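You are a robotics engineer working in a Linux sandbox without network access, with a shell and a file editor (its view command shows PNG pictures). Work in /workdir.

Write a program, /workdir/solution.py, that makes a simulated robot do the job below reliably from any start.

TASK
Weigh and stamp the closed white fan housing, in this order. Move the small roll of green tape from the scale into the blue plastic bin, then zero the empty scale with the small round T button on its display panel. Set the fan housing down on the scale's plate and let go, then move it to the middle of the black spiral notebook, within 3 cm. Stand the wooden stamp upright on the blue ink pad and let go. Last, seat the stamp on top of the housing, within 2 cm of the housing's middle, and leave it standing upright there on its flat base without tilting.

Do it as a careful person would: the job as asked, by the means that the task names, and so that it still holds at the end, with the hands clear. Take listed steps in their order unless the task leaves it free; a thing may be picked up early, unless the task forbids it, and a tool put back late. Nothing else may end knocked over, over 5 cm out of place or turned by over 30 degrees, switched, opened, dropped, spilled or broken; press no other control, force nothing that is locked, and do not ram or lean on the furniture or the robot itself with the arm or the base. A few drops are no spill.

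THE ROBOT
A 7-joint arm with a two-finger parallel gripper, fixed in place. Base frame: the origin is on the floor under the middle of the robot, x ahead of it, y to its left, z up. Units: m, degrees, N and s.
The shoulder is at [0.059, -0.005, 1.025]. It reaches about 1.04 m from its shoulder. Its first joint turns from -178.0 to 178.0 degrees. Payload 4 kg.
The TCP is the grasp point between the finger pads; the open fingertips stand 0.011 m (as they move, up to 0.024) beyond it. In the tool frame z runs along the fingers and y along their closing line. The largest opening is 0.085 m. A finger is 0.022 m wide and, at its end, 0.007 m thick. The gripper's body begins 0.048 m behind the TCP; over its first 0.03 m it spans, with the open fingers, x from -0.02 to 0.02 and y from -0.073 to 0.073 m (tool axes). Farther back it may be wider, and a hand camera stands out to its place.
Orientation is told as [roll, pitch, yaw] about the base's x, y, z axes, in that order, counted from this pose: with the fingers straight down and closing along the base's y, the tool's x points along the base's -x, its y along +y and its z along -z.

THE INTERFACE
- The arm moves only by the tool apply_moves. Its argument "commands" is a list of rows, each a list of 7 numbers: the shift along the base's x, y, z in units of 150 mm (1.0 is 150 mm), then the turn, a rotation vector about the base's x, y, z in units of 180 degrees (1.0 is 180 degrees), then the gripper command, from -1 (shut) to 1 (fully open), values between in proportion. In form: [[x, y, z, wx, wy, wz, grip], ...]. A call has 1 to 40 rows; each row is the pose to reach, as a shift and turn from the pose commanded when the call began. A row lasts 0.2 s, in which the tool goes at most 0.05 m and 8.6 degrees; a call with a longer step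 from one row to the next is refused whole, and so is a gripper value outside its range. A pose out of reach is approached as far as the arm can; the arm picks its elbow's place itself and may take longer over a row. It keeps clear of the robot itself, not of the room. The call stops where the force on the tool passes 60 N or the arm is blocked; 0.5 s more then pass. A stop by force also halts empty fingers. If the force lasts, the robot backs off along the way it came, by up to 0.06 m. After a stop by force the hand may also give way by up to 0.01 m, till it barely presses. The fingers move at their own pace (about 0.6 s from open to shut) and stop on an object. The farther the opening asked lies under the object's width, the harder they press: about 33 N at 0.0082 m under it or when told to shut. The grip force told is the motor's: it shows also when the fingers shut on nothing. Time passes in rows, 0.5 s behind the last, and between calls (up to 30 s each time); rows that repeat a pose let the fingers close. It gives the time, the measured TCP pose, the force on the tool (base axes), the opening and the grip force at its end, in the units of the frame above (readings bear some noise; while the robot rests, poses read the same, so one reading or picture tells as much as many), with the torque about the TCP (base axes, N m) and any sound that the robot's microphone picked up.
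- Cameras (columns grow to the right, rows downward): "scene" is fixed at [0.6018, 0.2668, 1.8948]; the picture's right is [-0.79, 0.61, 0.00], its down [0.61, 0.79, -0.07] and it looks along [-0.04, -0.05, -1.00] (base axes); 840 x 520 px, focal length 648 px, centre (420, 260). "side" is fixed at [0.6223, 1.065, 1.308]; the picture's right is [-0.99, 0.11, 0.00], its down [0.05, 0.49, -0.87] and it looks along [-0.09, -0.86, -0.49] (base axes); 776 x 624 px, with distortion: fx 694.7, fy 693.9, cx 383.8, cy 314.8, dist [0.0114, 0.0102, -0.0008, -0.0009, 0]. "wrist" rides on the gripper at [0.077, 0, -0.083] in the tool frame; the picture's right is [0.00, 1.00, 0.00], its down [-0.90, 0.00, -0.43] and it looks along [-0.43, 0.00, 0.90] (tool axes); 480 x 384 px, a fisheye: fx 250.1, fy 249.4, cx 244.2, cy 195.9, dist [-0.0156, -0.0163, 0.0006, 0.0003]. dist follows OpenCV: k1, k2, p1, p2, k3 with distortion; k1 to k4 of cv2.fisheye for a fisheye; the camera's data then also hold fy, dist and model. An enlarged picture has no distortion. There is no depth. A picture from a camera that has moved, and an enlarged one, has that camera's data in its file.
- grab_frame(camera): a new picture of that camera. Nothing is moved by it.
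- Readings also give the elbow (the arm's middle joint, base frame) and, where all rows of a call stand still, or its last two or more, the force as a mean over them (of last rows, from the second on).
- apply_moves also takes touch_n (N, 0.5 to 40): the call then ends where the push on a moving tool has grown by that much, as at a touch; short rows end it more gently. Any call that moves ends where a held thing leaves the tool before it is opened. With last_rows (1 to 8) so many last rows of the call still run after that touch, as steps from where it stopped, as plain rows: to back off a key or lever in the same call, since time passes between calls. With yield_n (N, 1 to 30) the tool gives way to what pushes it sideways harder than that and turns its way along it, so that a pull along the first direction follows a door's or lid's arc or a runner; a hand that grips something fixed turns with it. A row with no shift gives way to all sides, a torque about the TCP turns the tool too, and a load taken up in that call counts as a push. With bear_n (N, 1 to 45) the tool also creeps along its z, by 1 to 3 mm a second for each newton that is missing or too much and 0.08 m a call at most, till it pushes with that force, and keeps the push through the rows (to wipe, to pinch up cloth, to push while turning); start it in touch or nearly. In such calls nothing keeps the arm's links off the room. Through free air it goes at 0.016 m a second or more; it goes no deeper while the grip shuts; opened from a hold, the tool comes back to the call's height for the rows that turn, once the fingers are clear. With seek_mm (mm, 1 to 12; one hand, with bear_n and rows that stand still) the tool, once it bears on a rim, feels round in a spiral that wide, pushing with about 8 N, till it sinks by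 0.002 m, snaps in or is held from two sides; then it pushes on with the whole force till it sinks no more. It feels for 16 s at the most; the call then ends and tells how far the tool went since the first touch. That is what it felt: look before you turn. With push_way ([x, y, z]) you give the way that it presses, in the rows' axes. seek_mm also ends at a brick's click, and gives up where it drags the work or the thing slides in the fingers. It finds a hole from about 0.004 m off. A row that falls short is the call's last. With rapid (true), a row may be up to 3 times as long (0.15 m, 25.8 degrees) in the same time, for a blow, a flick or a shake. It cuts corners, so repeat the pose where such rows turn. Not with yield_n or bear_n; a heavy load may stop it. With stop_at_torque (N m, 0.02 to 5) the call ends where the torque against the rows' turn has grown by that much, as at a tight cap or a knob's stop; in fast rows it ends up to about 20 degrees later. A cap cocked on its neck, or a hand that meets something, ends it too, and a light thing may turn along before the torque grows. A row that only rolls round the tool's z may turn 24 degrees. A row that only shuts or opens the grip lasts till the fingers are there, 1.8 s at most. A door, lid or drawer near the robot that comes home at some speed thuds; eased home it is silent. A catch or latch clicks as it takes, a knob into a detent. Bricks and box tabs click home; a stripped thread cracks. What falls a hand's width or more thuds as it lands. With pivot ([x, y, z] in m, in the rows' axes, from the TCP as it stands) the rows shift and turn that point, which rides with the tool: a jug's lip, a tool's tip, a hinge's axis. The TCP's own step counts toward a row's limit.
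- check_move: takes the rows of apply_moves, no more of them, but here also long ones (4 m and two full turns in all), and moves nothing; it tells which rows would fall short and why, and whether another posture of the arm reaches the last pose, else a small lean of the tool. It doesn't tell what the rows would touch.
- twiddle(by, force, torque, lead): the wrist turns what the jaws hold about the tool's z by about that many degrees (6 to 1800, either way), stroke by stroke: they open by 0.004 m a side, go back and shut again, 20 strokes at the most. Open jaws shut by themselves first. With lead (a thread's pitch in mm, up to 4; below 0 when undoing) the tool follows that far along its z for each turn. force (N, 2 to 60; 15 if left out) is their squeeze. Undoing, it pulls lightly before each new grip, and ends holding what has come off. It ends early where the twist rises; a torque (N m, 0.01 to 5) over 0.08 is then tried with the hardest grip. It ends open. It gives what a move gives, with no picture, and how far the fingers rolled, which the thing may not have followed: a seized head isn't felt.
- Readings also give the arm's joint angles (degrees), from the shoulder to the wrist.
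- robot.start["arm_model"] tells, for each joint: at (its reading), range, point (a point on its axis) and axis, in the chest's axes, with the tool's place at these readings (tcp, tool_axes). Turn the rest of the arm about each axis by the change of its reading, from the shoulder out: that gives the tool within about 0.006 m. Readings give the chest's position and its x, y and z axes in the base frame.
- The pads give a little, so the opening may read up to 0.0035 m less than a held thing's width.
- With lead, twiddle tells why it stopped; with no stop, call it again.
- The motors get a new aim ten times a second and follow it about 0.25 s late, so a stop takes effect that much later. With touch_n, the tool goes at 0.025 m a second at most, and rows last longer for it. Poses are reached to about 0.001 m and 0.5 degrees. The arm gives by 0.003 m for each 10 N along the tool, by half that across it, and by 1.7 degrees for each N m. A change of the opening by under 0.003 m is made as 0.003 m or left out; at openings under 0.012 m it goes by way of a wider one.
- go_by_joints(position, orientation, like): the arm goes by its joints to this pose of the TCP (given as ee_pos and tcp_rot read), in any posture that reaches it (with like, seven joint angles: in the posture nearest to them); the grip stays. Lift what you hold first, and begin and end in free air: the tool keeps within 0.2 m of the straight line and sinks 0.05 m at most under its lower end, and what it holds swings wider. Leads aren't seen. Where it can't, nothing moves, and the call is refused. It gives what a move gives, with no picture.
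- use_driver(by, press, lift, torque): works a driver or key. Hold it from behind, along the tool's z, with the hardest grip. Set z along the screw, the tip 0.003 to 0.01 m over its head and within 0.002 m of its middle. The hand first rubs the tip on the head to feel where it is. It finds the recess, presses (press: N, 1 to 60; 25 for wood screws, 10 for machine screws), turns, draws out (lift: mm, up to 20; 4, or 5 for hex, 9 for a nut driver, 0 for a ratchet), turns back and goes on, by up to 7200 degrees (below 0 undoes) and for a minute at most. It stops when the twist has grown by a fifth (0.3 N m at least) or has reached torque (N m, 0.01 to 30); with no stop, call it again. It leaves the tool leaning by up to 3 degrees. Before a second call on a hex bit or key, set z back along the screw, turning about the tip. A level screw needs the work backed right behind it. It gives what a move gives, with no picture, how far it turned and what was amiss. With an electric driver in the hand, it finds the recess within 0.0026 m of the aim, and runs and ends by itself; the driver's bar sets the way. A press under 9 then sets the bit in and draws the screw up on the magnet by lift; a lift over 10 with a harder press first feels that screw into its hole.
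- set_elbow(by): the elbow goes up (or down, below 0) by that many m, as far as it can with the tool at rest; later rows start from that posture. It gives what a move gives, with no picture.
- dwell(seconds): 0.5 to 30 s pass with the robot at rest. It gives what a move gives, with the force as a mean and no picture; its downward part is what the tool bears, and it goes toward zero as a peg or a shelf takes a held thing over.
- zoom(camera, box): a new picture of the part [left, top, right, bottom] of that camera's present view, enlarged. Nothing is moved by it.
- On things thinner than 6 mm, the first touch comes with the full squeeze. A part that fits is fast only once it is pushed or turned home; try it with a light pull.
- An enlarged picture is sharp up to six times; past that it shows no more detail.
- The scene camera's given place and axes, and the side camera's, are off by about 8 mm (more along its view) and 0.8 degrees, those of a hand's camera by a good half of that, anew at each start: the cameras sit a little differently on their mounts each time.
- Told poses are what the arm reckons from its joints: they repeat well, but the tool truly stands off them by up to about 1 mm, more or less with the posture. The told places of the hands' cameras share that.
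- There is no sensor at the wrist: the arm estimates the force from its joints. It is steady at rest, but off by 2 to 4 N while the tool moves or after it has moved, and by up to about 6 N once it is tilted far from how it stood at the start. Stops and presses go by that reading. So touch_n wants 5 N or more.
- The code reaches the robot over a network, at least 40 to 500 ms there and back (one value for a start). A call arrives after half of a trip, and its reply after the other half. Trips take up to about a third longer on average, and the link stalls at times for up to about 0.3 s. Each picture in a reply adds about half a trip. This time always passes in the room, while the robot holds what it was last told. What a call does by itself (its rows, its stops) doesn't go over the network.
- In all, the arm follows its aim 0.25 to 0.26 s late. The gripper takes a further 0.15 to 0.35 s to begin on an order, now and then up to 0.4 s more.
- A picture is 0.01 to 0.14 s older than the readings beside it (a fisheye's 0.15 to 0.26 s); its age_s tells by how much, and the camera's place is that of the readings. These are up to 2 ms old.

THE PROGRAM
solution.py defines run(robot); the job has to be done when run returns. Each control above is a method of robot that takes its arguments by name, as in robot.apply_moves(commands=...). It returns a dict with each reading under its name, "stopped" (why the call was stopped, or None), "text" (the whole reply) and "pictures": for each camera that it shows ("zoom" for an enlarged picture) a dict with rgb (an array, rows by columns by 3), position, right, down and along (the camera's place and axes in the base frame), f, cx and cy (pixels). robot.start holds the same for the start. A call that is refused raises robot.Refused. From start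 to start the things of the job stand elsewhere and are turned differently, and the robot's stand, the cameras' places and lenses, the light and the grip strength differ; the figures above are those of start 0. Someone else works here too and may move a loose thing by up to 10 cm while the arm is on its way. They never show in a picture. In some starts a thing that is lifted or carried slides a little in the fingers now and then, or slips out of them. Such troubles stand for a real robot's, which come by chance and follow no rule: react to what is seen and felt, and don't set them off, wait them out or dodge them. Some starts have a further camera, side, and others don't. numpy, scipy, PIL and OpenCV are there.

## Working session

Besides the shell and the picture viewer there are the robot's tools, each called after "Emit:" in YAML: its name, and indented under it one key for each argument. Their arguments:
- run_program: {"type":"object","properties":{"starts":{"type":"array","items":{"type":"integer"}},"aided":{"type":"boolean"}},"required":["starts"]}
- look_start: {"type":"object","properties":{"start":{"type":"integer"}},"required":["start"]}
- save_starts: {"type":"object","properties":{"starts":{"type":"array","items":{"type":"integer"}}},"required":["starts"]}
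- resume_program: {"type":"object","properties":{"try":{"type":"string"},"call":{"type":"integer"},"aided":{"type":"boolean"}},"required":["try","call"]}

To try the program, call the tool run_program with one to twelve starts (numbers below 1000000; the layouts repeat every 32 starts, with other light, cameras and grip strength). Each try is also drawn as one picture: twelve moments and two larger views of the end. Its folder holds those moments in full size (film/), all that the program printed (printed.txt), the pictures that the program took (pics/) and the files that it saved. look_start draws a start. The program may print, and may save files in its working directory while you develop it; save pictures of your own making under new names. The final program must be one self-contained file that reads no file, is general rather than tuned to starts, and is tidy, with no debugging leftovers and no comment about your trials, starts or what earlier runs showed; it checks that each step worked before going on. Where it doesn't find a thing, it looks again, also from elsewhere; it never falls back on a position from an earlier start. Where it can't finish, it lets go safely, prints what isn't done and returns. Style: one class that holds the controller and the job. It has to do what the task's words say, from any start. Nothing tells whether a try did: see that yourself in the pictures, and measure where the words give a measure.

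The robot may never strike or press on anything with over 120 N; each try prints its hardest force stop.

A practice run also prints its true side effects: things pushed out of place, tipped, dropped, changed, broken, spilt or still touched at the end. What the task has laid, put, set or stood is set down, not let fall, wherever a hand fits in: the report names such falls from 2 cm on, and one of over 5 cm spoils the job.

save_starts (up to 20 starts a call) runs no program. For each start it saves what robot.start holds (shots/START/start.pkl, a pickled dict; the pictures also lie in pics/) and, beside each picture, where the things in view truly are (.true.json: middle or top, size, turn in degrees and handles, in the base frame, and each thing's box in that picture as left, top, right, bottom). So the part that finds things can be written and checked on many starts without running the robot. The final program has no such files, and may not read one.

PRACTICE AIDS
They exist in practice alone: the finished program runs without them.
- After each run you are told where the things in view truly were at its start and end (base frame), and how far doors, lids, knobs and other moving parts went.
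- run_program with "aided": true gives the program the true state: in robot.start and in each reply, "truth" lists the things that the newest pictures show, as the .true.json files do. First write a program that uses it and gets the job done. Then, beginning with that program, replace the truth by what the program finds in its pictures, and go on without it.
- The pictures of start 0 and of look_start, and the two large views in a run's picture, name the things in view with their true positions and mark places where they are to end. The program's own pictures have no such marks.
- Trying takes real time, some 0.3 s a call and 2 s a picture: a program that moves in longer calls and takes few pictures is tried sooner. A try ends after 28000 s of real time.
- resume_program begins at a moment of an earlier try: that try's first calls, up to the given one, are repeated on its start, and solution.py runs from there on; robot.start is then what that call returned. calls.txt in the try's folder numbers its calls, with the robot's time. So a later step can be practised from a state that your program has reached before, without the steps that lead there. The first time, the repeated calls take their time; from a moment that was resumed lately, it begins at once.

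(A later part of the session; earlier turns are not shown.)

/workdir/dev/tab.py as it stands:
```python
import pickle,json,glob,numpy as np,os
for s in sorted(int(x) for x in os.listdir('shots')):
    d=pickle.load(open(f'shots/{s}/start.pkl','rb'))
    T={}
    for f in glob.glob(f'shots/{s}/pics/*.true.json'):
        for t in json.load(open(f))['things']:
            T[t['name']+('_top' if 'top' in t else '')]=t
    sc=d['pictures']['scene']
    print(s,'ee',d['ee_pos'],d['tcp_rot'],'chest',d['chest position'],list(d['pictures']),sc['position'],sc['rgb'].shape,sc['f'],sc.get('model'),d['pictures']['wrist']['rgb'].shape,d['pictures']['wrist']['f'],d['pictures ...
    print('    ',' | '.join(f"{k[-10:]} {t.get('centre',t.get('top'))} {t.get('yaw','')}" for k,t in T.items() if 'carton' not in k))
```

```bash
cd /workdir && cut -c1-420 runs/004_start0/printed.txt | head -120; ls runs/004_start0 runs/004_start0/*/; cat runs/004_start0/calls.txt | cut -c1-200
```

```text
3.71 times; it has an f, cx and cy of its own {'position': array([0.6018, 0.2668, 1.8948]), 'right': array([-0.7937,  0.6083,  0.    ]), 'down': array([ 0.607,  0.792, -0.066]), 'along': array([-0.0401, -0.0524, -0.9978]), 'f': 2405.2, 'cx': 375.4, 'cy': -286.0, 'age_s': 0.056, 'rgb': (520, 840, 3)}
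3.71 times; it has an f, cx and cy of its own {'position': array([0.6018, 0.2668, 1.8948]), 'right': array([-0.7937,  0.6083,  0.    ]), 'down': array([ 0.607,  0.792, -0.066]), 'along': array([-0.0401, -0.0524, -0.9978]), 'f': 2405.2, 'cx': 282.6, 'cy': 430.9, 'age_s': 0.044, 'rgb': (520, 840, 3)}
4.49 times; it has an f, cx and cy of its own {'position': array([0.6223, 1.065 , 1.308 ]), 'right': array([-0.9943,  0.1063,  0.    ]), 'down': array([ 0.0525,  0.491 , -0.8696]), 'along': array([-0.0925, -0.8646, -0.4938]), 'f': 3117.9, 'cx': 924.7, 'cy': -270.5, 'age_s': 0.044, 'rgb': (628, 776, 3)}
4.48 times; it has an f, cx and cy of its own {'position': array([0.6223, 1.065 , 1.308 ]), 'right': array([-0.9943,  0.1063,  0.    ]), 'down': array([ 0.0525,  0.491 , -0.8696]), 'along': array([-0.0925, -0.8646, -0.4938]), 'f': 3114.3, 'cx': 180.7, 'cy': 304.1, 'age_s': 0.042, 'rgb': (628, 776, 3)}
go [np.float64(0.798), np.float64(0.0), 0.96] [0, 0, 0] -> [0.7484, -0.0372, 0.9724] [0.1, -0.1, 0.5] None [] 5.0 [0.5, 0.2, 0.1] [-2.2, 68.1, 43.4, 2.5, -42.8, 109.9, -175.5] 2.75
taken ['stopped', 'text', 'taken', 'truth', 'pictures']
{'position': array([ 0.6727, -0.0379,  1.0559]), 'right': array([-0.0098,  1.    ,  0.002 ]), 'down': array([0.901 , 0.008 , 0.4335]), 'along': array([ 0.4335,  0.0061, -0.9011]), 'f': 401.1, 'cx': 250.1, 'cy': 278.1, 'age_s': 0.211, 'rgb': (480, 480, 3)}
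go [np.float64(0.694), np.float64(0.421), 0.96] [0, 0, 0] -> [0.692, 0.1889, 0.9721] [0.0, -0.1, 1.0] None [] 8.4 [-0.3, -0.6, 0.9] [33.1, 68.7, 97.5, 33.8, -83.8, 111.5, -175.7] 2.16
taken ['stopped', 'text', 'taken', 'truth', 'pictures']
{'position': array([0.6162, 0.1876, 1.0556]), 'right': array([-0.0174,  0.9999,  0.0011]), 'down': array([0.9015, 0.0152, 0.4325]), 'along': array([ 0.4324,  0.0084, -0.9017]), 'f': 401.1, 'cx': 250.1, 'cy': 278.1, 'age_s': 0.203, 'rgb': (480, 480, 3)}
go [np.float64(0.456), np.float64(0.521), 0.96] [0, 0, 0] -> [0.4535, 0.2878, 0.9722] [0.0, -0.3, 1.0] None [] 10.9 [-1.5, -0.6, 1.0] [77.2, 63.8, 104.9, 85.9, -64.0, 104.8, -163.3] 1.58
taken ['stopped', 'text', 'taken', 'truth', 'pictures']
{'position': array([0.3777, 0.2872, 1.0559]), 'right': array([-1.740e-02,  9.998e-01,  1.000e-04]), 'down': array([0.9014, 0.0157, 0.4327]), 'along': array([ 0.4326,  0.0076, -0.9016]), 'f': 401.1, 'cx': 250.1, 'cy': 278.1, 'age_s': 0.201, 'rgb': (480, 480, 3)}
go [np.float64(0.459), np.float64(0.186), 0.96] [0, 0, 0] -> [0.4572, -0.047, 0.9724] [0.1, -0.1, 1.0] None [] 13.9 [0.0, 0.1, 0.2] [45.2, 51.7, 101.6, 102.6, -50.4, 91.2, -117.0] 1.99
taken ['stopped', 'text', 'taken', 'truth', 'pictures']
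{'position': array([ 0.3811, -0.0478,  1.0561]), 'right': array([-0.018 ,  0.9998,  0.0014]), 'down': array([0.9014, 0.0157, 0.4327]), 'along': array([ 0.4325,  0.0091, -0.9015]), 'f': 401.1, 'cx': 250.1, 'cy': 278.1, 'age_s': 0.231, 'rgb': (480, 480, 3)}
go [np.float64(0.563), np.float64(0.012), 0.96] [0, 0, 0] -> [0.561, -0.2214, 0.9719] [0.1, -0.1, 1.0] None [] 16.4 [0.2, 0.0, 0.6] [10.5, 56.8, 86.2, 71.9, -57.3, 96.8, -116.7] 1.53
taken ['stopped', 'text', 'taken', 'truth', 'pictures']
{'position': array([ 0.4849, -0.2216,  1.0556]), 'right': array([-0.0184,  0.9998,  0.002 ]), 'down': array([0.9011, 0.0158, 0.4334]), 'along': array([ 0.4333,  0.0097, -0.9012]), 'f': 401.1, 'cx': 250.1, 'cy': 278.1, 'age_s': 0.226, 'rgb': (480, 480, 3)}
{'stopped': None, 'text': 'would fall short: row 1 (row 1: joint 4 at its end (1 is at the shoulder); short by 0.446 m and 0.0 degrees; no clear posture reaches the last pose from here)', 'would fall short': 'row 1 (row 1: joint 4 at its end (1 is at the shoulder); short by 0.446 m and 0.0 degrees; no clear posture reaches the last pose from here)', 'truth': [{'name': 'insulating tape', 'centre': [0.798, 0.0, 0.787],
{'stopped': None, 'text': 'every row is in reach', 'every row is in reach': '', 'truth': [{'name': 'insulating tape', 'centre': [0.798, 0.0, 0.787], 'size': [0.062, 0.062, 0.019], 'yaw': -90.0, 'tilt': 0, 'foot_top_z': [0.778, 0.797]}, {'name': 'parts bin', 'centre': [0.701, 0.192, 0.793], 'size': [0.122, 0.166, 0.066], 'yaw': 96.0, 'tilt': 0, 'foot_top_z': [0.76, 0.826]}, {'name': 'bench scale tare button', 'centre'
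go [0.563 0.012 0.96 ] [0, 0, 0] -> [0.5608, -0.2205, 0.9722] [0.0, -0.2, 1.0] None [] 19.0 [0.5, 0.6, 1.2] [10.7, 56.8, 86.3, 72.1, -57.3, 96.7, -116.7] 1.45
t: 20.6
ee_pos: [0.5608, -0.2205, 0.9722]
tcp_rot: [0.0, -0.2, 1.0]
contact_force: [0.5, 0.7, 1.1]
mean force: [0.52, 0.6, 1.14]
moment: [-0.07, 0.2, 0.06]
width: 0.0
gripper_force: 26.7
joint angles: [10.7, 56.8, 86.3, 72.1, -57.3, 96.7, -116.7]
elbow: [0.411, 0.055, 1.2502]
chest position: [-0.0, 0.0001, 1.0249]
chest axes: [[1.0, 0.0, 0.0], [0.0, 1.0, 0.0], [0.0, 0.0, 1.0]]
runs/004_start0:
calls.txt
film
film.png
pics
printed.txt
solution.py

runs/004_start0/film/:
00_0s.png
01_0s.png
02_5s.png
03_5s.png
04_5s.png
05_11s.png
06_11s.png
07_16s.png
08_16s.png
09_16s.png
10_21s.png
11_21s.png

runs/004_start0/pics/:
000_scene.json
000_scene.png
000_side.json
000_side.png
000_wrist.json
000_wrist.png
001_zoom.json
001_zoom.png
002_zoom.json
002_zoom.png
003_zoom.json
003_zoom.png
004_zoom.json
004_zoom.png
006_wrist.json
006_wrist.png
008_zoom.json
008_zoom.png
010_wrist.json
010_wrist.png
011_zoom.json
011_zoom.png
014_wrist.json
014_wrist.png
015_zoom.json
015_zoom.png
017_wrist.json
017_wrist.png
018_zoom.json
018_zoom.png
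021_wrist.json
021_wrist.png
022_zoom.json
022_zoom.png
027_wrist.json
027_wrist.png
1 0.1 s zoom
2 0.3 s zoom
3 0.6 s zoom
4 0.8 s zoom
5 5.0 s apply_moves
6 5.1 s grab_frame
7 5.3 s zoom
8 8.4 s apply_moves
9 8.5 s grab_frame
10 8.8 s zoom
11 10.9 s apply_moves
12 11.0 s grab_frame
13 11.3 s zoom
14 13.9 s apply_moves
15 14.1 s grab_frame
16 14.3 s zoom
17 16.4 s apply_moves
18 16.5 s grab_frame
19 16.8 s zoom
20 17.0 s check_move
21 17.1 s check_move
22 19.0 s apply_moves
23 20.6 s dwell
24 20.8 s grab_frame
```

```bash
cd /workdir && cat > dev/mont.py <<'E'
import sys,cv2,numpy as np
out=sys.argv[1]; nc=int(sys.argv[2]); W=int(sys.argv[3]); fs=sys.argv[4:]
ims=[]
for f in fs:
    im=cv2.imread(f); im=cv2.resize(im,(W,int(W*im.shape[0]/im.shape[1])),interpolation=cv2.INTER_AREA)
    cv2.putText(im,'/'.join(f.split('/')[-3::2])[-28:-4],(3,14),0,0.45,(0,255,255),1); ims.append(im)
while len(ims)%nc: ims.append(np.zeros_like(ims[-1]))
rows=[]
for i in range(0,len(ims),nc):
    r=ims[i:i+nc]; H=max(x.shape[0] for x in r)
    rows.append(np.hstack([np.pad(x,((0,H-x.shape[0]),(0,0),(0,0))) for x in r]))
cv2.imwrite(out,np.vstack(rows))
E
P=runs/004_start0/pics; python3 dev/mont.py dev/m.png 2 800 $P/001_zoom.png $P/002_zoom.png $P/003_zoom.png $P/004_zoom.png;  python3 dev/mont.py dev/m2.png 3 480 $P/006_wrist.png $P/010_wrist.png $P/014_wrist.png $P/017_wrist.png $P/018_zoom.png $P/027_wrist.png
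python3 - <<'E'
import pickle
for s in range(32):
    d=pickle.load(open(f'shots/{s}/start.pkl','rb')); print(s,d['ee_pos'],d['joint angles'],d['elbow'])
E
```

```text
0 [0.4756, -0.2313, 1.0432] [-7.6, 25.1, 34.4, 78.2, -14.1, 80.9, -138.3] [0.24, -0.0302, 1.404]
1 [0.3562, 0.2904, 1.1059] [44.2, 13.9, -0.1, 79.4, 0.0, 86.7, 135.7] [0.136, 0.0669, 1.4329]
2 [0.3572, 0.1171, 1.1472] [28.3, 0.5, 7.2, 87.4, -0.1, 92.0, 158.9] [0.0669, -0.0031, 1.446]
3 [0.3731, 0.0516, 1.1414] [-58.1, 25.9, -101.8, 87.1, 25.6, 97.7, 138.7] [0.143, -0.1579, 1.406]
4 [0.4545, 0.0763, 1.0568] [-34.5, 26.1, -68.5, 88.1, 24.3, 82.3, 144.8] [0.2028, -0.1102, 1.405]
5 [0.4603, 0.0046, 1.0696] [55.3, 35.4, 95.4, 89.7, -35.4, 93.3, -141.0] [0.2122, 0.198, 1.364]
6 [0.3363, 0.3304, 1.0847] [50.7, 16.3, 1.1, 80.0, -0.4, 83.7, 130.3] [0.139, 0.0878, 1.4291]
7 [0.3622, 0.1018, 1.1463] [118.0, -18.1, 76.9, 89.1, 17.6, 95.0, 139.8] [0.128, -0.105, 1.427]
8 [0.4599, 0.0009, 1.0384] [54.7, 36.7, 93.7, 94.3, -36.6, 88.7, -139.2] [0.2179, 0.2019, 1.358]
9 [0.2077, 0.4099, 1.0523] [68.4, 17.8, -2.2, 83.9, 0.7, 78.3, 109.3] [0.112, 0.1171, 1.425]
10 [0.1759, 0.4249, 1.0746] [74.9, 17.9, 0.5, 79.6, -0.2, 82.6, 105.5] [0.0991, 0.124, 1.4251]
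11 [0.1254, 0.4253, 1.0598] [79.5, 16.9, -2.2, 83.8, 0.7, 79.4, 98.3] [0.0879, 0.1189, 1.428]
12 [0.4289, 0.1655, 1.06] [-8.5, 18.4, -44.7, 87.5, 13.0, 79.4, 142.9] [0.186, -0.0259, 1.4251]
13 [0.0981, 0.3629, 1.1315] [83.0, 7.0, -0.9, 83.3, 0.1, 89.9, 96.1] [0.072, 0.0498, 1.4421]
14 [0.3084, 0.356, 1.0401] [53.7, 17.9, -1.7, 86.1, 0.5, 76.0, 124.6] [0.141, 0.101, 1.4248]
15 [0.1907, 0.3245, 1.1114] [67.7, 4.9, -0.1, 89.3, 0.0, 85.8, 112.2] [0.0792, 0.0309, 1.444]
16 [0.4429, 0.1103, 1.0652] [-26.8, 22.2, -61.8, 87.6, 19.8, 81.9, 144.0] [0.1929, -0.0772, 1.4161]
17 [0.428, 0.1688, 1.064] [-7.7, 18.2, -44.3, 86.8, 12.8, 80.2, 142.7] [0.1851, -0.0241, 1.426]
18 [0.1717, 0.4264, 1.0575] [75.8, 18.2, 0.9, 82.3, -0.3, 79.5, 105.2] [0.0979, 0.126, 1.424]
19 [0.2819, 0.2497, 1.123] [47.3, 2.6, -0.9, 89.6, 0.0, 87.6, 131.9] [0.0769, 0.01, 1.4449]
20 [0.3688, 0.0746, 1.1429] [-54.8, 24.0, -99.9, 86.8, 23.8, 97.0, 137.1] [0.145, -0.143, 1.4119]
21 [0.4244, 0.1769, 1.0805] [-5.8, 17.6, -43.5, 84.2, 12.1, 82.9, 142.3] [0.1819, -0.02, 1.4269]
22 [0.0737, 0.369, 1.1128] [86.2, 7.6, -1.7, 85.9, 0.2, 86.5, 92.1] [0.0689, 0.0551, 1.4421]
23 [0.4519, 0.086, 1.0479] [-33.2, 26.5, -68.7, 89.6, 25.1, 80.9, 142.5] [0.2081, -0.108, 1.4041]
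24 [0.2044, 0.3157, 1.1381] [64.8, 4.5, -0.4, 84.9, 0.0, 90.6, 114.7] [0.0792, 0.0269, 1.4441]
25 [0.3046, 0.3437, 1.0949] [58.0, 14.9, 5.0, 80.1, -1.3, 85.1, 126.8] [0.122, 0.089, 1.4309]
26 [0.4571, -0.1794, 1.0388] [5.2, 20.7, 42.5, 87.2, -14.1, 77.6, -141.5] [0.213, 0.007, 1.4169]
27 [-0.0347, 0.3747, 1.1019] [86.1, 11.3, -22.4, 84.4, 4.3, 85.1, 71.5] [0.0709, 0.08, 1.438]
28 [0.3929, 0.27, 1.1044] [38.4, 15.8, -0.6, 77.0, 0.1, 87.1, 141.1] [0.153, 0.067, 1.43]
29 [0.2235, 0.3025, 1.1382] [60.8, 4.0, -0.6, 85.4, 0.0, 90.6, 118.6] [0.079, 0.023, 1.4449]
30 [0.1835, 0.3284, 1.1089] [68.7, 5.1, -0.5, 89.5, 0.1, 85.4, 110.7] [0.0792, 0.0331, 1.444]
31 [0.4188, 0.1895, 1.1031] [-2.5, 17.0, -42.0, 80.4, 11.3, 86.9, 141.2] [0.1779, -0.012, 1.4281]
```

View /workdir/dev/m.png

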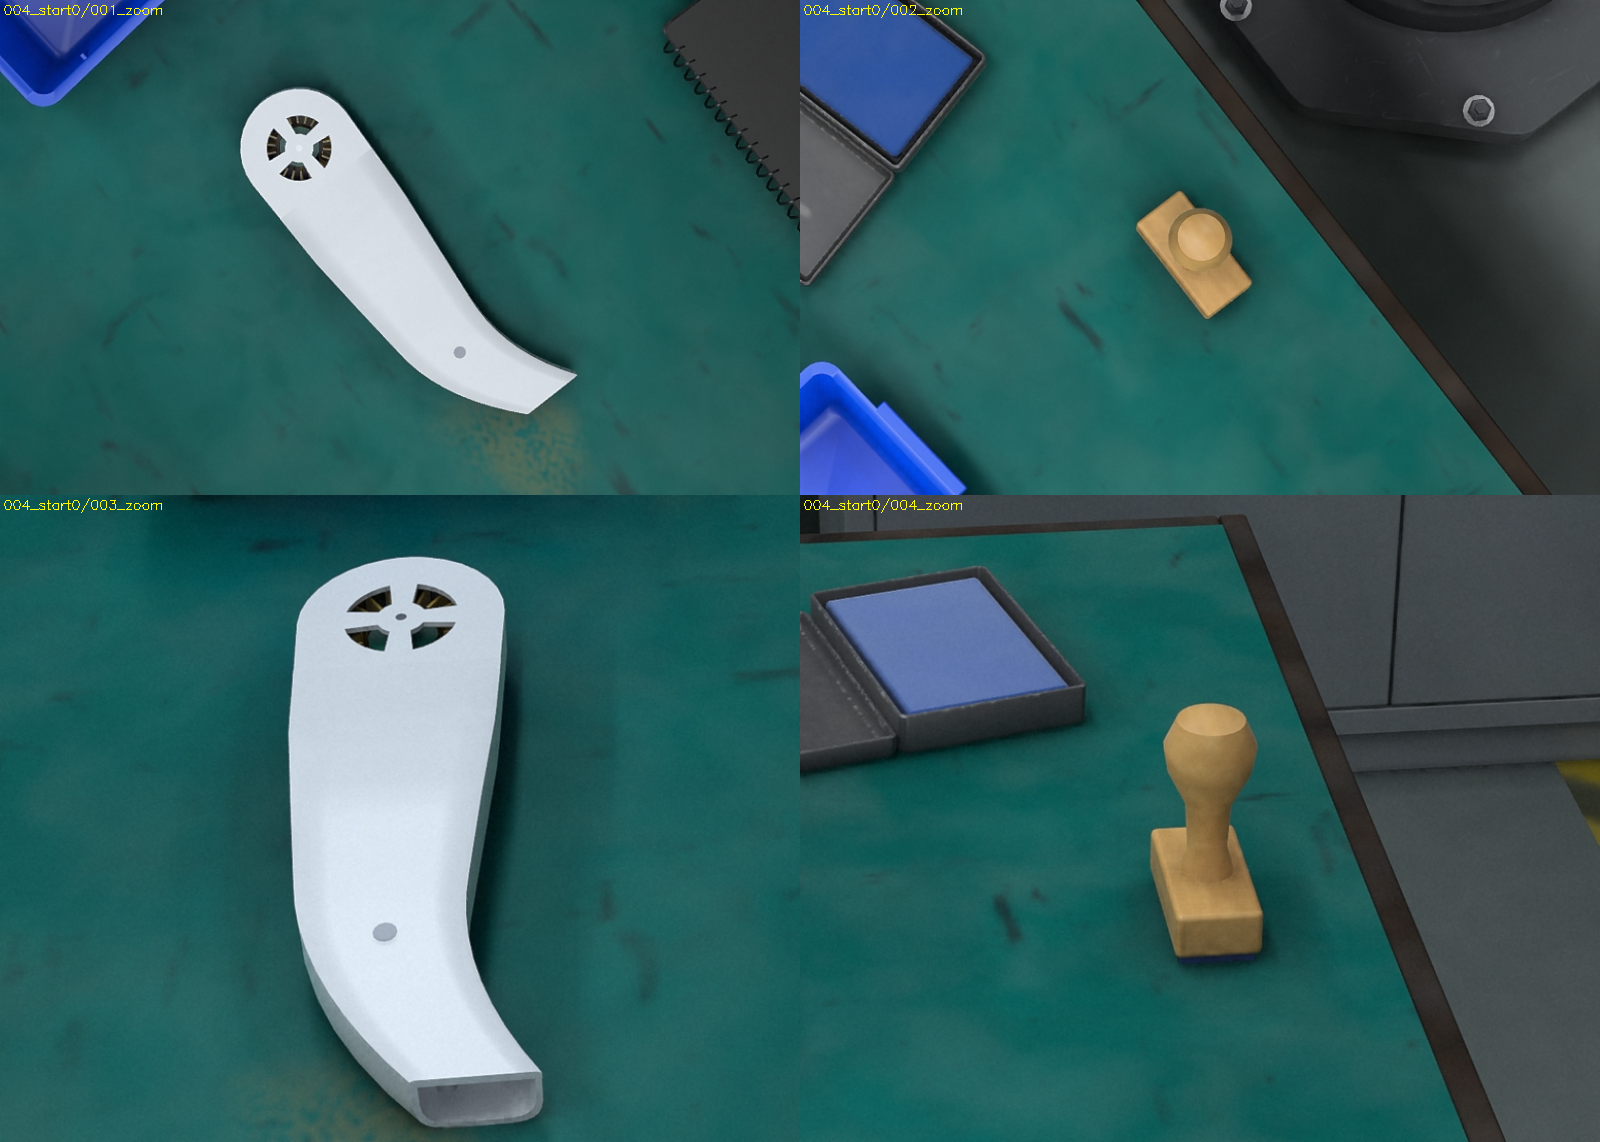

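View /workdir/dev/m2.png

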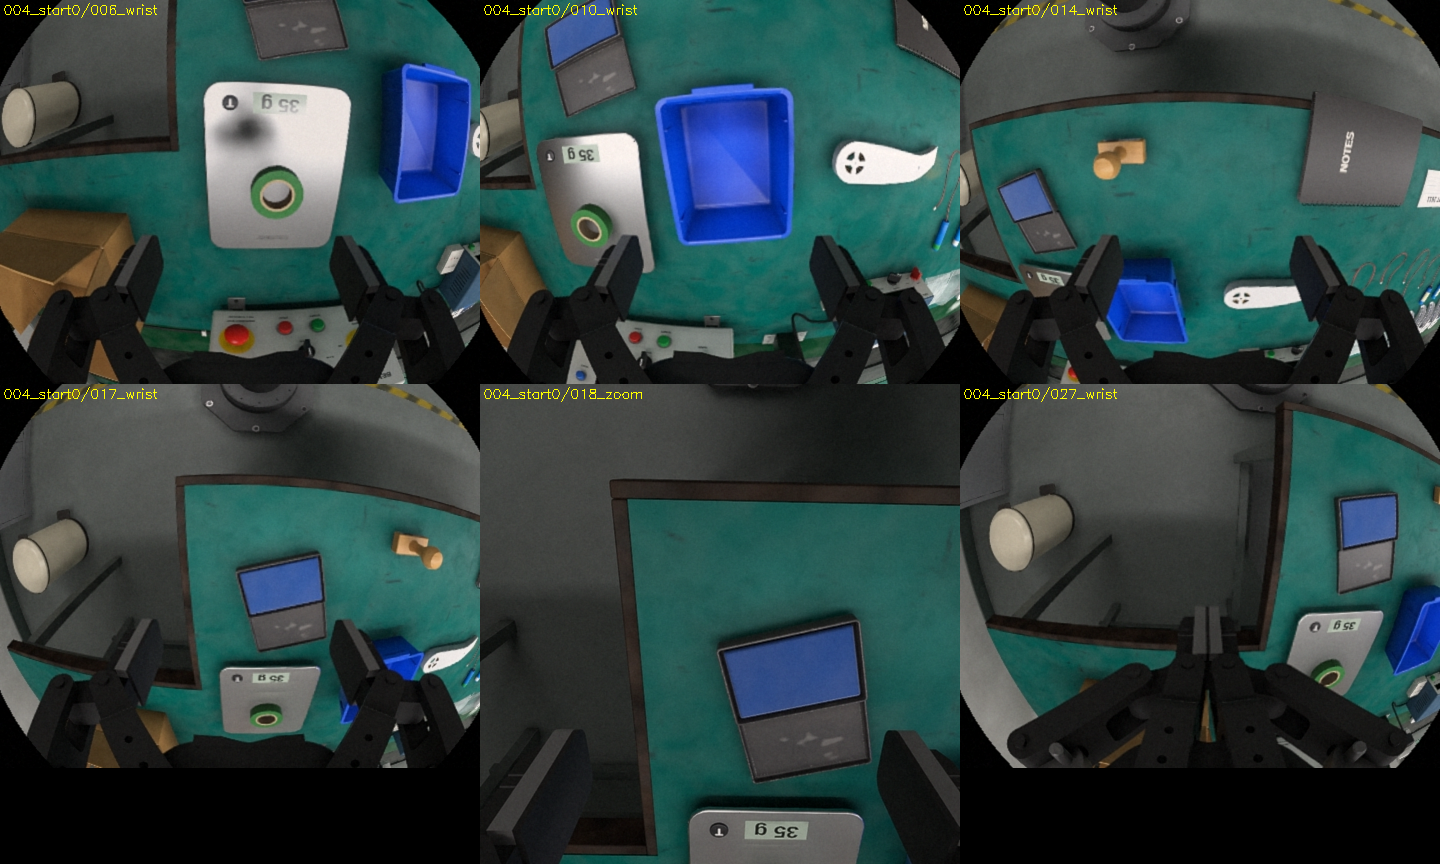

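```bash
cd /workdir
cat > solution.py <<'E'
import numpy as np, pickle, time
from scipy.spatial.transform import Rotation as Rot
R0=np.diag([1.,-1,-1])
def rot(r): return Rot.from_euler('xyz',r,degrees=True).as_matrix()@np.diag([-1.,1,-1])
def ori(h,lean=(0,0)):
    return Rot.from_rotvec([lean[1],-lean[0],0],degrees=True).as_matrix()@Rot.from_euler('z',h,degrees=True).as_matrix()@R0
class J:
    def __init__(s,robot):
        s.r=robot; s.g=1.; s.T={}; s.note(robot.start); s.log=[]
    def note(s,o):
        if 'ee_pos' in o:
            s.last=o; s.p=np.array(o['ee_pos']); s.R=rot(o['tcp_rot'])
        for t in o.get('truth',[]): s.T[t['name']+('_top' if 'top' in t else '')]=t
    def go(s,p,R,g=None,step=0.04,**k):
        g=s.g if g is None else g
        d=np.array(p)-s.p; w=Rot.from_matrix(R@s.R.T).as_rotvec(degrees=True)
        n=int(max(2,np.ceil(np.linalg.norm(d)/step),np.ceil(np.linalg.norm(w)/8)))
        rows=[list(d*i/n/0.15)+list(w*i/n/180)+[g] for i in list(range(1,n+1))+[n]]
        o=s.r.apply_moves(commands=rows,**k); s.note(o); s.g=g
        print('go',np.round(p,4),'->',o['ee_pos'],o['tcp_rot'],o['stopped'],o['t'],o['contact_force'],o['joint angles'],o['width'],[k for k in o if k not in s.r.start],o.get('sound'))
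        return o
    def snap(s,tag,P=None,half=60):
        o=s.r.grab_frame(camera='wrist'); s.note(o); c=o['pictures']['wrist']
        e=dict(tag=tag,pic=c,p=s.p,R=s.R,w=s.last['width'],T=dict(s.T))
        if P is not None:
            d=np.array(P)-c['position']; x,y,z=d@c['right'],d@c['down'],d@c['along']; r=np.hypot(x,y); th=np.arctan2(r,z)
            u,v=c['cx']+c['f']*th*x/r,c['cy']+c['f']*th*y/r
            e['zoom']=s.r.zoom(camera='wrist',box=[int(max(0,u-half)),int(max(0,v-half)),int(min(480,u+half)),int(min(384,v+half))])['pictures']['zoom']
        s.log.append(e)
    def view(s,tag,P,h,elev,dist,half):
        # camera looks at P from dist, line of sight leaning elev degrees from straight down towards heading h
        a=elev+25.5; R=ori(h,(a*np.cos(np.radians(h)),a*np.sin(np.radians(h))))
        al=R@np.array([-0.43,0,0.9]); p=np.array(P)-al*dist-R@np.array([0.077,0,-0.083])
        s.go(p,R); s.snap(tag,P,half)
def run(robot):
    j=J(robot); T=j.T
    j.go([0.48,0,1.04],ori(-90)); j.go([0.48,0,1.04],ori(0))
    j.snap('start')
    c=lambda n:np.array(T[n]['centre'])
    j.view('tape',c('insulating tape'),0,-8,0.2,60)
    j.view('scale',c('insulating tape')-[0.02,0,0.01],0,-8,0.28,120)
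    j.view('bin',c('parts bin'),0,-5,0.28,110)
    j.view('housing',c('closed fan housing'),0,-5,0.28,110)
    j.view('book',c('log book'),45,-5,0.3,120)
    j.view('pad',c('ink pad'),0,-5,0.25,100)
    j.view('stamp',c('rubber stamp'),0,-5,0.2,60)
    j.view('stamp2',c('rubber stamp'),0,25,0.2,70)
    j.view('housing2',c('closed fan housing'),0,20,0.25,110)
    j.view('housing3',c('closed fan housing'),0,45,0.28,100)
    j.go([0.6,0.2,0.98],ori(0))
    j.go([0.6,-0.02,0.95],ori(0),g=-1)
    b=T['bench scale tare button']['handles'][0]
    j.go([b[0],b[1],0.84],ori(0)); j.snap('button',b,50)
    j.go([b[0],b[1],0.812],ori(0))
    for k in range(14):
        o=j.go([b[0],b[1],j.p[2]-0.001],j.R); j.note(robot.grab_frame(camera='wrist')); print('   ',T['bench scale tare button'],o['text'][-60:].replace('\n',' '))
        if o['contact_force'][2]>14 or o['contact_force'][2]<-14: break
    j.go([b[0],b[1],0.86],ori(0)); j.snap('button2',b,80)
    pickle.dump(j.log,open('log.pkl','wb'))
E
```

```text
(no output)
```

Emit:
run_program:
  starts: [0]
  aided: true

```text
start 0: the program ran to its end; ended at 64 s after 70 calls; force stops 0; side effects: none; picture: runs/005_start0/film.png
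truly, at the start (base frame, m): insulating tape middle [0.798, 0.0, 0.787], turned -90.0 degrees; parts bin middle [0.701, 0.192, 0.793], turned 96.0 degrees; bench scale tare button middle [0.694, -0.055, 0.779], slid to -0.0 (shut 0.0, open 0.002); closed fan housing middle [0.694, 0.421, 0.773], turned -90.0 degrees; bench scale pan top [0.798, 0.0, 0.778], turned -90.0 degrees; log book middle [0.456, 0.521, 0.766], turned 179.0 degrees; rubber stamp middle [0.459, 0.186, 0.798], turned -90.0 degrees; ink pad top [0.528, 0.003, 0.774], turned -76.0 degrees; ink pad middle [0.563, 0.012, 0.768], turned -76.0 degrees; packing carton front flap middle [0.833, -0.33, 0.896], turned to 105.0 degrees (shut 0.0, open 130.0)
truly, at the end (base frame, m): insulating tape middle [0.798, 0.0, 0.787], turned -90.0 degrees; parts bin middle [0.701, 0.192, 0.793], turned 96.0 degrees; bench scale tare button middle [0.694, -0.055, 0.779], slid to -0.0 (shut 0.0, open 0.002); closed fan housing middle [0.694, 0.421, 0.773], turned -90.0 degrees; bench scale pan top [0.798, 0.0, 0.778], turned -90.0 degrees; log book middle [0.456, 0.521, 0.766], turned 179.0 degrees; rubber stamp middle [0.459, 0.186, 0.798], turned -90.0 degrees; ink pad top [0.528, 0.003, 0.774], turned -76.0 degrees; bench scale middle [0.78, 0.0, 0.769], turned -90.0 degrees; ink pad middle [0.563, 0.012, 0.768], turned -76.0 degrees; packing carton left flap middle [0.94, -0.202, 0.893], turned to 100.0 degrees (shut 0.0, open 130.0); packing carton front flap middle [0.833, -0.33, 0.896], turned to 105.0 degrees (shut 0.0, open 130.0); emergency stop middle [1.011, -0.048, 0.843], slid to 0.0 (shut 0.0, open 0.005); reset button middle [1.021, -0.052, 0.933], slid to -0.0 (shut 0.0, open 0.004); stop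 button middle [1.021, 0.03, 0.823], slid to -0.0 (shut 0.0, open 0.004); speed dial middle [1.016, 0.058, 0.875], turned to 0.0 degrees (shut -50.0, open 50.0)
truly, parts that move: bench scale tare button slides from 0 (shut) to 2 (open) mm: -0 at the start, -0 to 2 on the way, -0 at the end; packing carton front flap turns from 0 (shut) to 130 (open) degrees: 105 at the start, 105 to 105 on the way, 105 at the end; emergency stop slides from 0 (shut) to 5 (open) mm: 0 at the start, 0 to 0 on the way, 0 at the end; speed dial turns from -50 (shut) to 50 (open) degrees: 0 at the start, 0 to 0 on the way, 0 at the end; stop button slides from 0 (shut) to 4 (open) mm: -0 at the start, -0 to -0 on the way, -0 at the end; reset button slides from 0 (shut) to 4 (open) mm: -0 at the start, -0 to -0 on the way, -0 at the end; packing carton left flap turns from 0 (shut) to 130 (open) degrees: 100 at the start, 100 to 100 on the way, 100 at the end; start button slides from 0 (shut) to 4 (open) mm: -0 at the start, -0 to -0 on the way, -0 at the end
0, 1.0]]
go [ 0.694  -0.055   0.8031] -> [0.693, -0.055, 0.8031] [0.0, 0.0, -179.9] None 56.4 [-1.3, 0.1, 2.8] [-4.6, 57.3, 1.1, 59.1, -1.0, 63.7, 5.7] 0.0 ["joints allow a turn about the tool's z of", 'heard'] None
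    {'name': 'bench scale tare button', 'centre': [0.694, -0.055, 0.778], 'handles': [[0.694, -0.055, 0.78]], 'moves': 'slides', 'axis': [0.0, 0.0, -1.0], 'now': 0.0008, 'shut_open': [0.0, 0.002]}  0.0001], [0.0, 1.0, 0.0], [-0.0001, 0.0, 1.0]] heard: click
go [ 0.694  -0.055   0.8021] -> [0.694, -0.0551, 0.8026] [0.0, 0.0, -179.9] None 57.9 [-3.4, 0.5, 4.0] [-4.6, 57.5, 1.1, 58.8, -1.0, 63.8, 5.7] 0.0 ["joints allow a turn about the tool's z of"] None
    {'name': 'bench scale tare button', 'centre': [0.694, -0.055, 0.778], 'handles': [[0.694, -0.055, 0.779]], 'moves': 'slides', 'axis': [0.0, 0.0, -1.0], 'now': 0.0014, 'shut_open': [0.0, 0.002]} : [[1.0, 0.0, 0.0001], [0.0, 1.0, 0.0], [-0.0001, 0.0, 1.0]]
go [ 0.694  -0.055   0.8016] -> [0.694, -0.0551, 0.8023] [0.0, 0.0, -179.9] None 59.4 [-2.1, 1.0, 4.2] [-4.6, 57.4, 1.1, 58.9, -1.0, 63.6, 5.7] 0.0 ["joints allow a turn about the tool's z of"] None
    {'name': 'bench scale tare button', 'centre': [0.694, -0.055, 0.777], 'handles': [[0.694, -0.055, 0.779]], 'moves': 'slides', 'axis': [0.0, 0.0, -1.0], 'now': 0.0017, 'shut_open': [0.0, 0.002]} : [[1.0, 0.0, 0.0001], [0.0, 1.0, 0.0], [-0.0001, 0.0, 1.0]]
go [ 0.694  -0.055   0.8013] -> [0.694, -0.0551, 0.8019] [0.0, 0.0, -179.9] None 60.8 [-2.2, 0.4, 5.6] [-4.6, 57.4, 1.1, 59.0, -1.0, 63.6, 5.7] 0.0 ["joints allow a turn about the tool's z of"] None
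    {'name': 'bench scale tare button', 'centre': [0.694, -0.055, 0.777], 'handles': [[0.694, -0.055, 0.778]], 'moves': 'slides', 'axis': [0.0, 0.0, -1.0], 'now': 0.002, 'shut_open': [0.0, 0.002]} : [[1.0, 0.0, 0.0002], [0.0, 1.0, 0.0], [-0.0002, 0.0, 1.0]]
go [ 0.694  -0.055   0.8009] -> [0.694, -0.0551, 0.8018] [0.0, 0.1, -179.9] None 62.3 [-3.1, 0.4, 7.5] [-4.6, 57.4, 1.1, 59.0, -1.0, 63.5, 5.7] 0.0 ["joints allow a turn about the tool's z of"] None
    {'name': 'bench scale tare button', 'centre': [0.694, -0.055, 0.777], 'handles': [[0.694, -0.055, 0.778]], 'moves': 'slides', 'axis': [0.0, 0.0, -1.0], 'now': 0.002, 'shut_open': [0.0, 0.002]} : [[1.0, 0.0, 0.0002], [0.0, 1.0, 0.0], [-0.0002, 0.0, 1.0]]
go [ 0.694 -0.055  0.86 ] -> [0.6941, -0.0543, 0.8564] [0.0, 0.1, -179.9] None 63.8 [0.1, 0.3, 1.3] [-4.6, 53.9, 1.1, 55.8, -0.9, 70.2, 5.6] 0.0 ["joints allow a turn about the tool's z of"] None
```

```bash
cd /workdir && ls runs/005_start0; grep '^go' runs/005_start0/printed.txt | sed 's/\["joints allow a turn about the tool.s z of"//' | cut -c1-200 | head -26; cat > dev/ortho.py <<'E'
import numpy as np,cv2
def project(c,P):
    d=np.asarray(P,float)-c['position']; x,y,z=d@c['right'],d@c['down'],d@c['along']
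    if c.get('model')=='fisheye':
        r=np.hypot(x,y)+1e-12; th=np.arctan2(r,z); k=c['dist']; td=th*(1+k[0]*th**2+k[1]*th**4+k[2]*th**6+k[3]*th**8)
        return np.stack([c['cx']+c['f']*td*x/r,c['cy']+c['fy']*td*y/r],-1)
    return np.stack([c['cx']+c['f']*x/z,c['cy']+c['f']*y/z],-1)
def ortho(c,ctr,z,half,res,yaw=0,grid=True):
    n=int(2*half/res); a=(np.arange(n)-(n-1)/2)*res
    X,Y=np.meshgrid(a,-a); cs,sn=np.cos(np.radians(yaw)),np.sin(np.radians(yaw))
    P=np.stack([ctr[0]+cs*X-sn*Y,ctr[1]+sn*X+cs*Y,X*0+z],-1); uv=project(c,P).astype(np.float32)
    im=cv2.remap(c['rgb'][:,:,::-1],uv[...,0],uv[...,1],cv2.INTER_CUBIC).copy()
    if grid:
        ov=im.copy()
        for k in range(-30,31):
            q=int(round((n-1)/2+k*0.01/res))
            col=(0,0,255) if k==0 else (0,255,255) if k%5==0 else (200,200,200)
            cv2.line(ov,(q,0),(q,n),col,1); cv2.line(ov,(0,q),(n,q),col,1)
        im=cv2.addWeighted(im,.7,ov,.3,0)
    return im
E
cd dev && python3 - <<'E'
import pickle,cv2,numpy as np
from ortho import *
L={e['tag']:e for e in pickle.load(open('../runs/005_start0/log.pkl','rb'))}
T=L['button']['T']
a=[ortho(L['tape']['zoom'],[.798,0],.797,.06,.0002),ortho(L['scale']['zoom'],[.78,0],.778,.12,.0004,-90),ortho(L['bin']['zoom'],[.701,.192],.826,.12,.0004,96),
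ortho(L['housing']['zoom'],[.694,.421],.785,.12,.0004,-90),ortho(L['book']['zoom'],[.456,.521],.773,.12,.0004,179),ortho(L['pad']['zoom'],[.528,.003],.774,.12,.0004,-76)]
cv2.imwrite('m.png',np.vstack([np.hstack(a[:3]),np.hstack(a[3:])]))
b=[cv2.resize(L[k]['zoom']['rgb'][:,:,::-1],(480,480)) for k in ['stamp','stamp2','housing2','housing3','button','button2']]
cv2.imwrite('m2.png',np.vstack([np.hstack(b[:3]),np.hstack(b[3:])]))
E
```

```text
calls.txt
film
film.png
log.pkl
pics
printed.txt
solution.py
go [0.48 0.   1.04] -> [0.4798, 0.0005, 1.0399] [0.0, 0.2, 90.1] None 3.2 [0.2, 0.7, -0.2] [8.8, 15.9, 11.6, 89.1, -3.0, 75.3, -86.7] 0.0853 ] None
go [0.48 0.   1.04] -> [0.4803, -0.0009, 1.04] [0.2, -0.1, 179.8] None 6.5 [0.0, 0.9, 0.3] [-2.3, 16.2, -2.9, 88.5, 1.1, 75.4, -0.9] 0.0853 ] None
go [0.7774 0.     0.8822] -> [0.7774, 0.0007, 0.882] [-0.2, 17.4, 180.0] None 9.3 [-0.5, -1.9, 1.4] [-0.8, 51.7, -1.5, 58.6, 1.1, 52.3, -0.4] 0.0853 ] None
go [0.7686 0.     0.9512] -> [0.7686, 0.0, 0.9516] [0.2, 17.6, -179.9] None 11.0 [-0.9, -0.4, 0.2] [-0.6, 47.0, -1.3, 55.1, 1.3, 60.3, -0.5] 0.0853 ] None
go [0.6825 0.192  0.9665] -> [0.6819, 0.1918, 0.967] [0.2, 20.4, -179.9] None 13.5 [-1.1, 1.4, -0.2] [22.1, 36.8, 3.1, 72.6, 6.5, 51.6, -23.0] 0.0853 ] None
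go [0.6755 0.421  0.9465] -> [0.676, 0.4211, 0.9464] [-0.4, 20.5, 179.8] None 16.1 [-0.6, 1.6, -0.3] [41.4, 55.0, 6.2, 40.4, 7.9, 68.5, -40.5] 0.0853 ] None
go [0.4441 0.5091 0.9594] -> [0.4441, 0.5091, 0.9592] [0.0, 20.7, -134.7] None 19.0 [1.0, 0.0, -0.9] [49.4, 35.2, -8.7, 77.8, 11.8, 47.4, -16.8] 0.0853 ] None
go [0.5418 0.012  0.9117] -> [0.5419, 0.0117, 0.9111] [0.1, 20.3, 179.9] None 23.0 [0.4, 0.2, 0.9] [3.0, 20.5, 1.7, 113.2, 0.2, 26.0, -1.8] 0.0853 ] None
go [0.4335 0.186  0.892 ] -> [0.4329, 0.1862, 0.8919] [0.2, 20.4, 179.9] None 25.5 [-0.8, -1.2, 0.7] [48.2, 17.6, 16.4, 123.9, 16.2, 23.0, -47.5] 0.0853 ] None
go [0.3899 0.186  0.8666] -> [0.4055, 0.186, 0.8762] [-0.3, 40.1, 179.8] None 27.7 [0.0, 0.0, -0.2] [99.7, 35.4, 68.7, 145.0, 27.0, -12.9, -72.9] 0.0853 ['out of reach, approached as far as the arm ca
go [0.6141 0.421  0.8943] -> [0.6142, 0.4217, 0.8938] [0.2, 45.3, 180.0] None 30.6 [1.2, 0.0, -1.1] [72.7, 50.1, 37.7, 86.2, 19.7, 22.0, -70.5] 0.0853 ] None
go [0.5492 0.421  0.8703] -> [0.5485, 0.4208, 0.8712] [0.3, 70.9, -179.5] None 32.7 [0.5, 1.1, -0.8] [104.9, 81.2, 72.1, 104.4, 10.9, 2.3, -97.2] 0.0853 ] None
go [0.6  0.2  0.98] -> [0.6005, 0.2, 0.9793] [0.1, -0.1, -179.8] None 36.3 [-2.6, 1.1, -0.1] [20.1, 39.6, -0.2, 61.5, 0.2, 79.1, -20.1] 0.0853 ] None
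go [ 0.6  -0.02  0.95] -> [0.5999, -0.0202, 0.95] [-0.1, -0.2, -180.0] None 38.3 [-1.8, -0.9, -0.7] [-2.0, 35.7, 0.7, 74.1, -0.5, 70.3, 2.7] 0.0 ] None
go [ 0.694 -0.055  0.84 ] -> [0.6943, -0.0552, 0.8398] [0.0, 0.0, 179.6] None 40.1 [-1.2, 1.9, 0.2] [-4.6, 55.0, 1.2, 56.8, -1.1, 68.2, 5.3] 0.0 ] None
go [ 0.694 -0.055  0.812] -> [0.6936, -0.055, 0.8123] [0.0, 0.0, -179.9] None 41.8 [-1.7, -0.3, -1.7] [-4.6, 56.7, 1.1, 58.6, -1.0, 64.7, 5.7] 0.0 ] None
go [ 0.694  -0.055   0.8113] -> [0.6941, -0.0549, 0.8112] [0.0, 0.0, -179.9] None 43.0 [-1.2, -0.4, -1.0] [-4.6, 56.8, 1.1, 58.5, -1.0, 64.7, 5.7] 0.0 ] None
go [ 0.694  -0.055   0.8102] -> [0.694, -0.0552, 0.8101] [0.0, 0.0, -179.9] None 44.6 [-1.0, -0.7, -0.3] [-4.6, 56.9, 1.1, 58.6, -1.0, 64.5, 5.7] 0.0 ] None
go [ 0.694  -0.055   0.8091] -> [0.6942, -0.0549, 0.8093] [0.0, 0.0, -179.9] None 46.1 [-1.0, -0.7, -0.3] [-4.6, 56.9, 1.1, 58.6, -1.0, 64.4, 5.7] 0.0 ] None
go [ 0.694  -0.055   0.8083] -> [0.6939, -0.0551, 0.8082] [0.0, 0.0, -179.9] None 47.5 [-1.4, 0.1, -0.5] [-4.6, 57.0, 1.1, 58.7, -1.0, 64.3, 5.7] 0.0 ] None
go [ 0.694  -0.055   0.8072] -> [0.6937, -0.055, 0.8072] [0.0, 0.0, -179.9] None 49.0 [-1.4, -0.1, 0.4] [-4.6, 57.1, 1.1, 58.7, -1.0, 64.2, 5.7] 0.0 ] None
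go [ 0.694  -0.055   0.8062] -> [0.694, -0.0552, 0.8062] [0.0, 0.0, -179.9] None 50.5 [-1.5, 0.1, 1.0] [-4.6, 57.1, 1.1, 58.8, -1.0, 64.1, 5.7] 0.0 ] None
go [ 0.694  -0.055   0.8052] -> [0.6946, -0.0543, 0.8052] [0.0, 0.0, -179.9] None 52.0 [-1.8, 1.6, 0.9] [-4.6, 57.3, 1.1, 58.6, -1.0, 64.1, 5.7] 0.0 ] None
go [ 0.694  -0.055   0.8042] -> [0.6941, -0.055, 0.8045] [0.0, 0.0, -179.9] None 53.4 [-2.2, 2.0, 0.8] [-4.6, 57.3, 1.1, 58.9, -1.0, 63.9, 5.7] 0.0 ] None
go [ 0.694  -0.055   0.8035] -> [0.6943, -0.0551, 0.8041] [0.0, 0.1, -179.9] None 54.9 [-1.4, 2.1, 1.8] [-4.6, 57.3, 1.1, 58.9, -1.0, 63.8, 5.7] 0.0 ] None
go [ 0.694  -0.055   0.8031] -> [0.693, -0.055, 0.8031] [0.0, 0.0, -179.9] None 56.4 [-1.3, 0.1, 2.8] [-4.6, 57.3, 1.1, 59.1, -1.0, 63.7, 5.7] 0.0 , 'heard'] None
```

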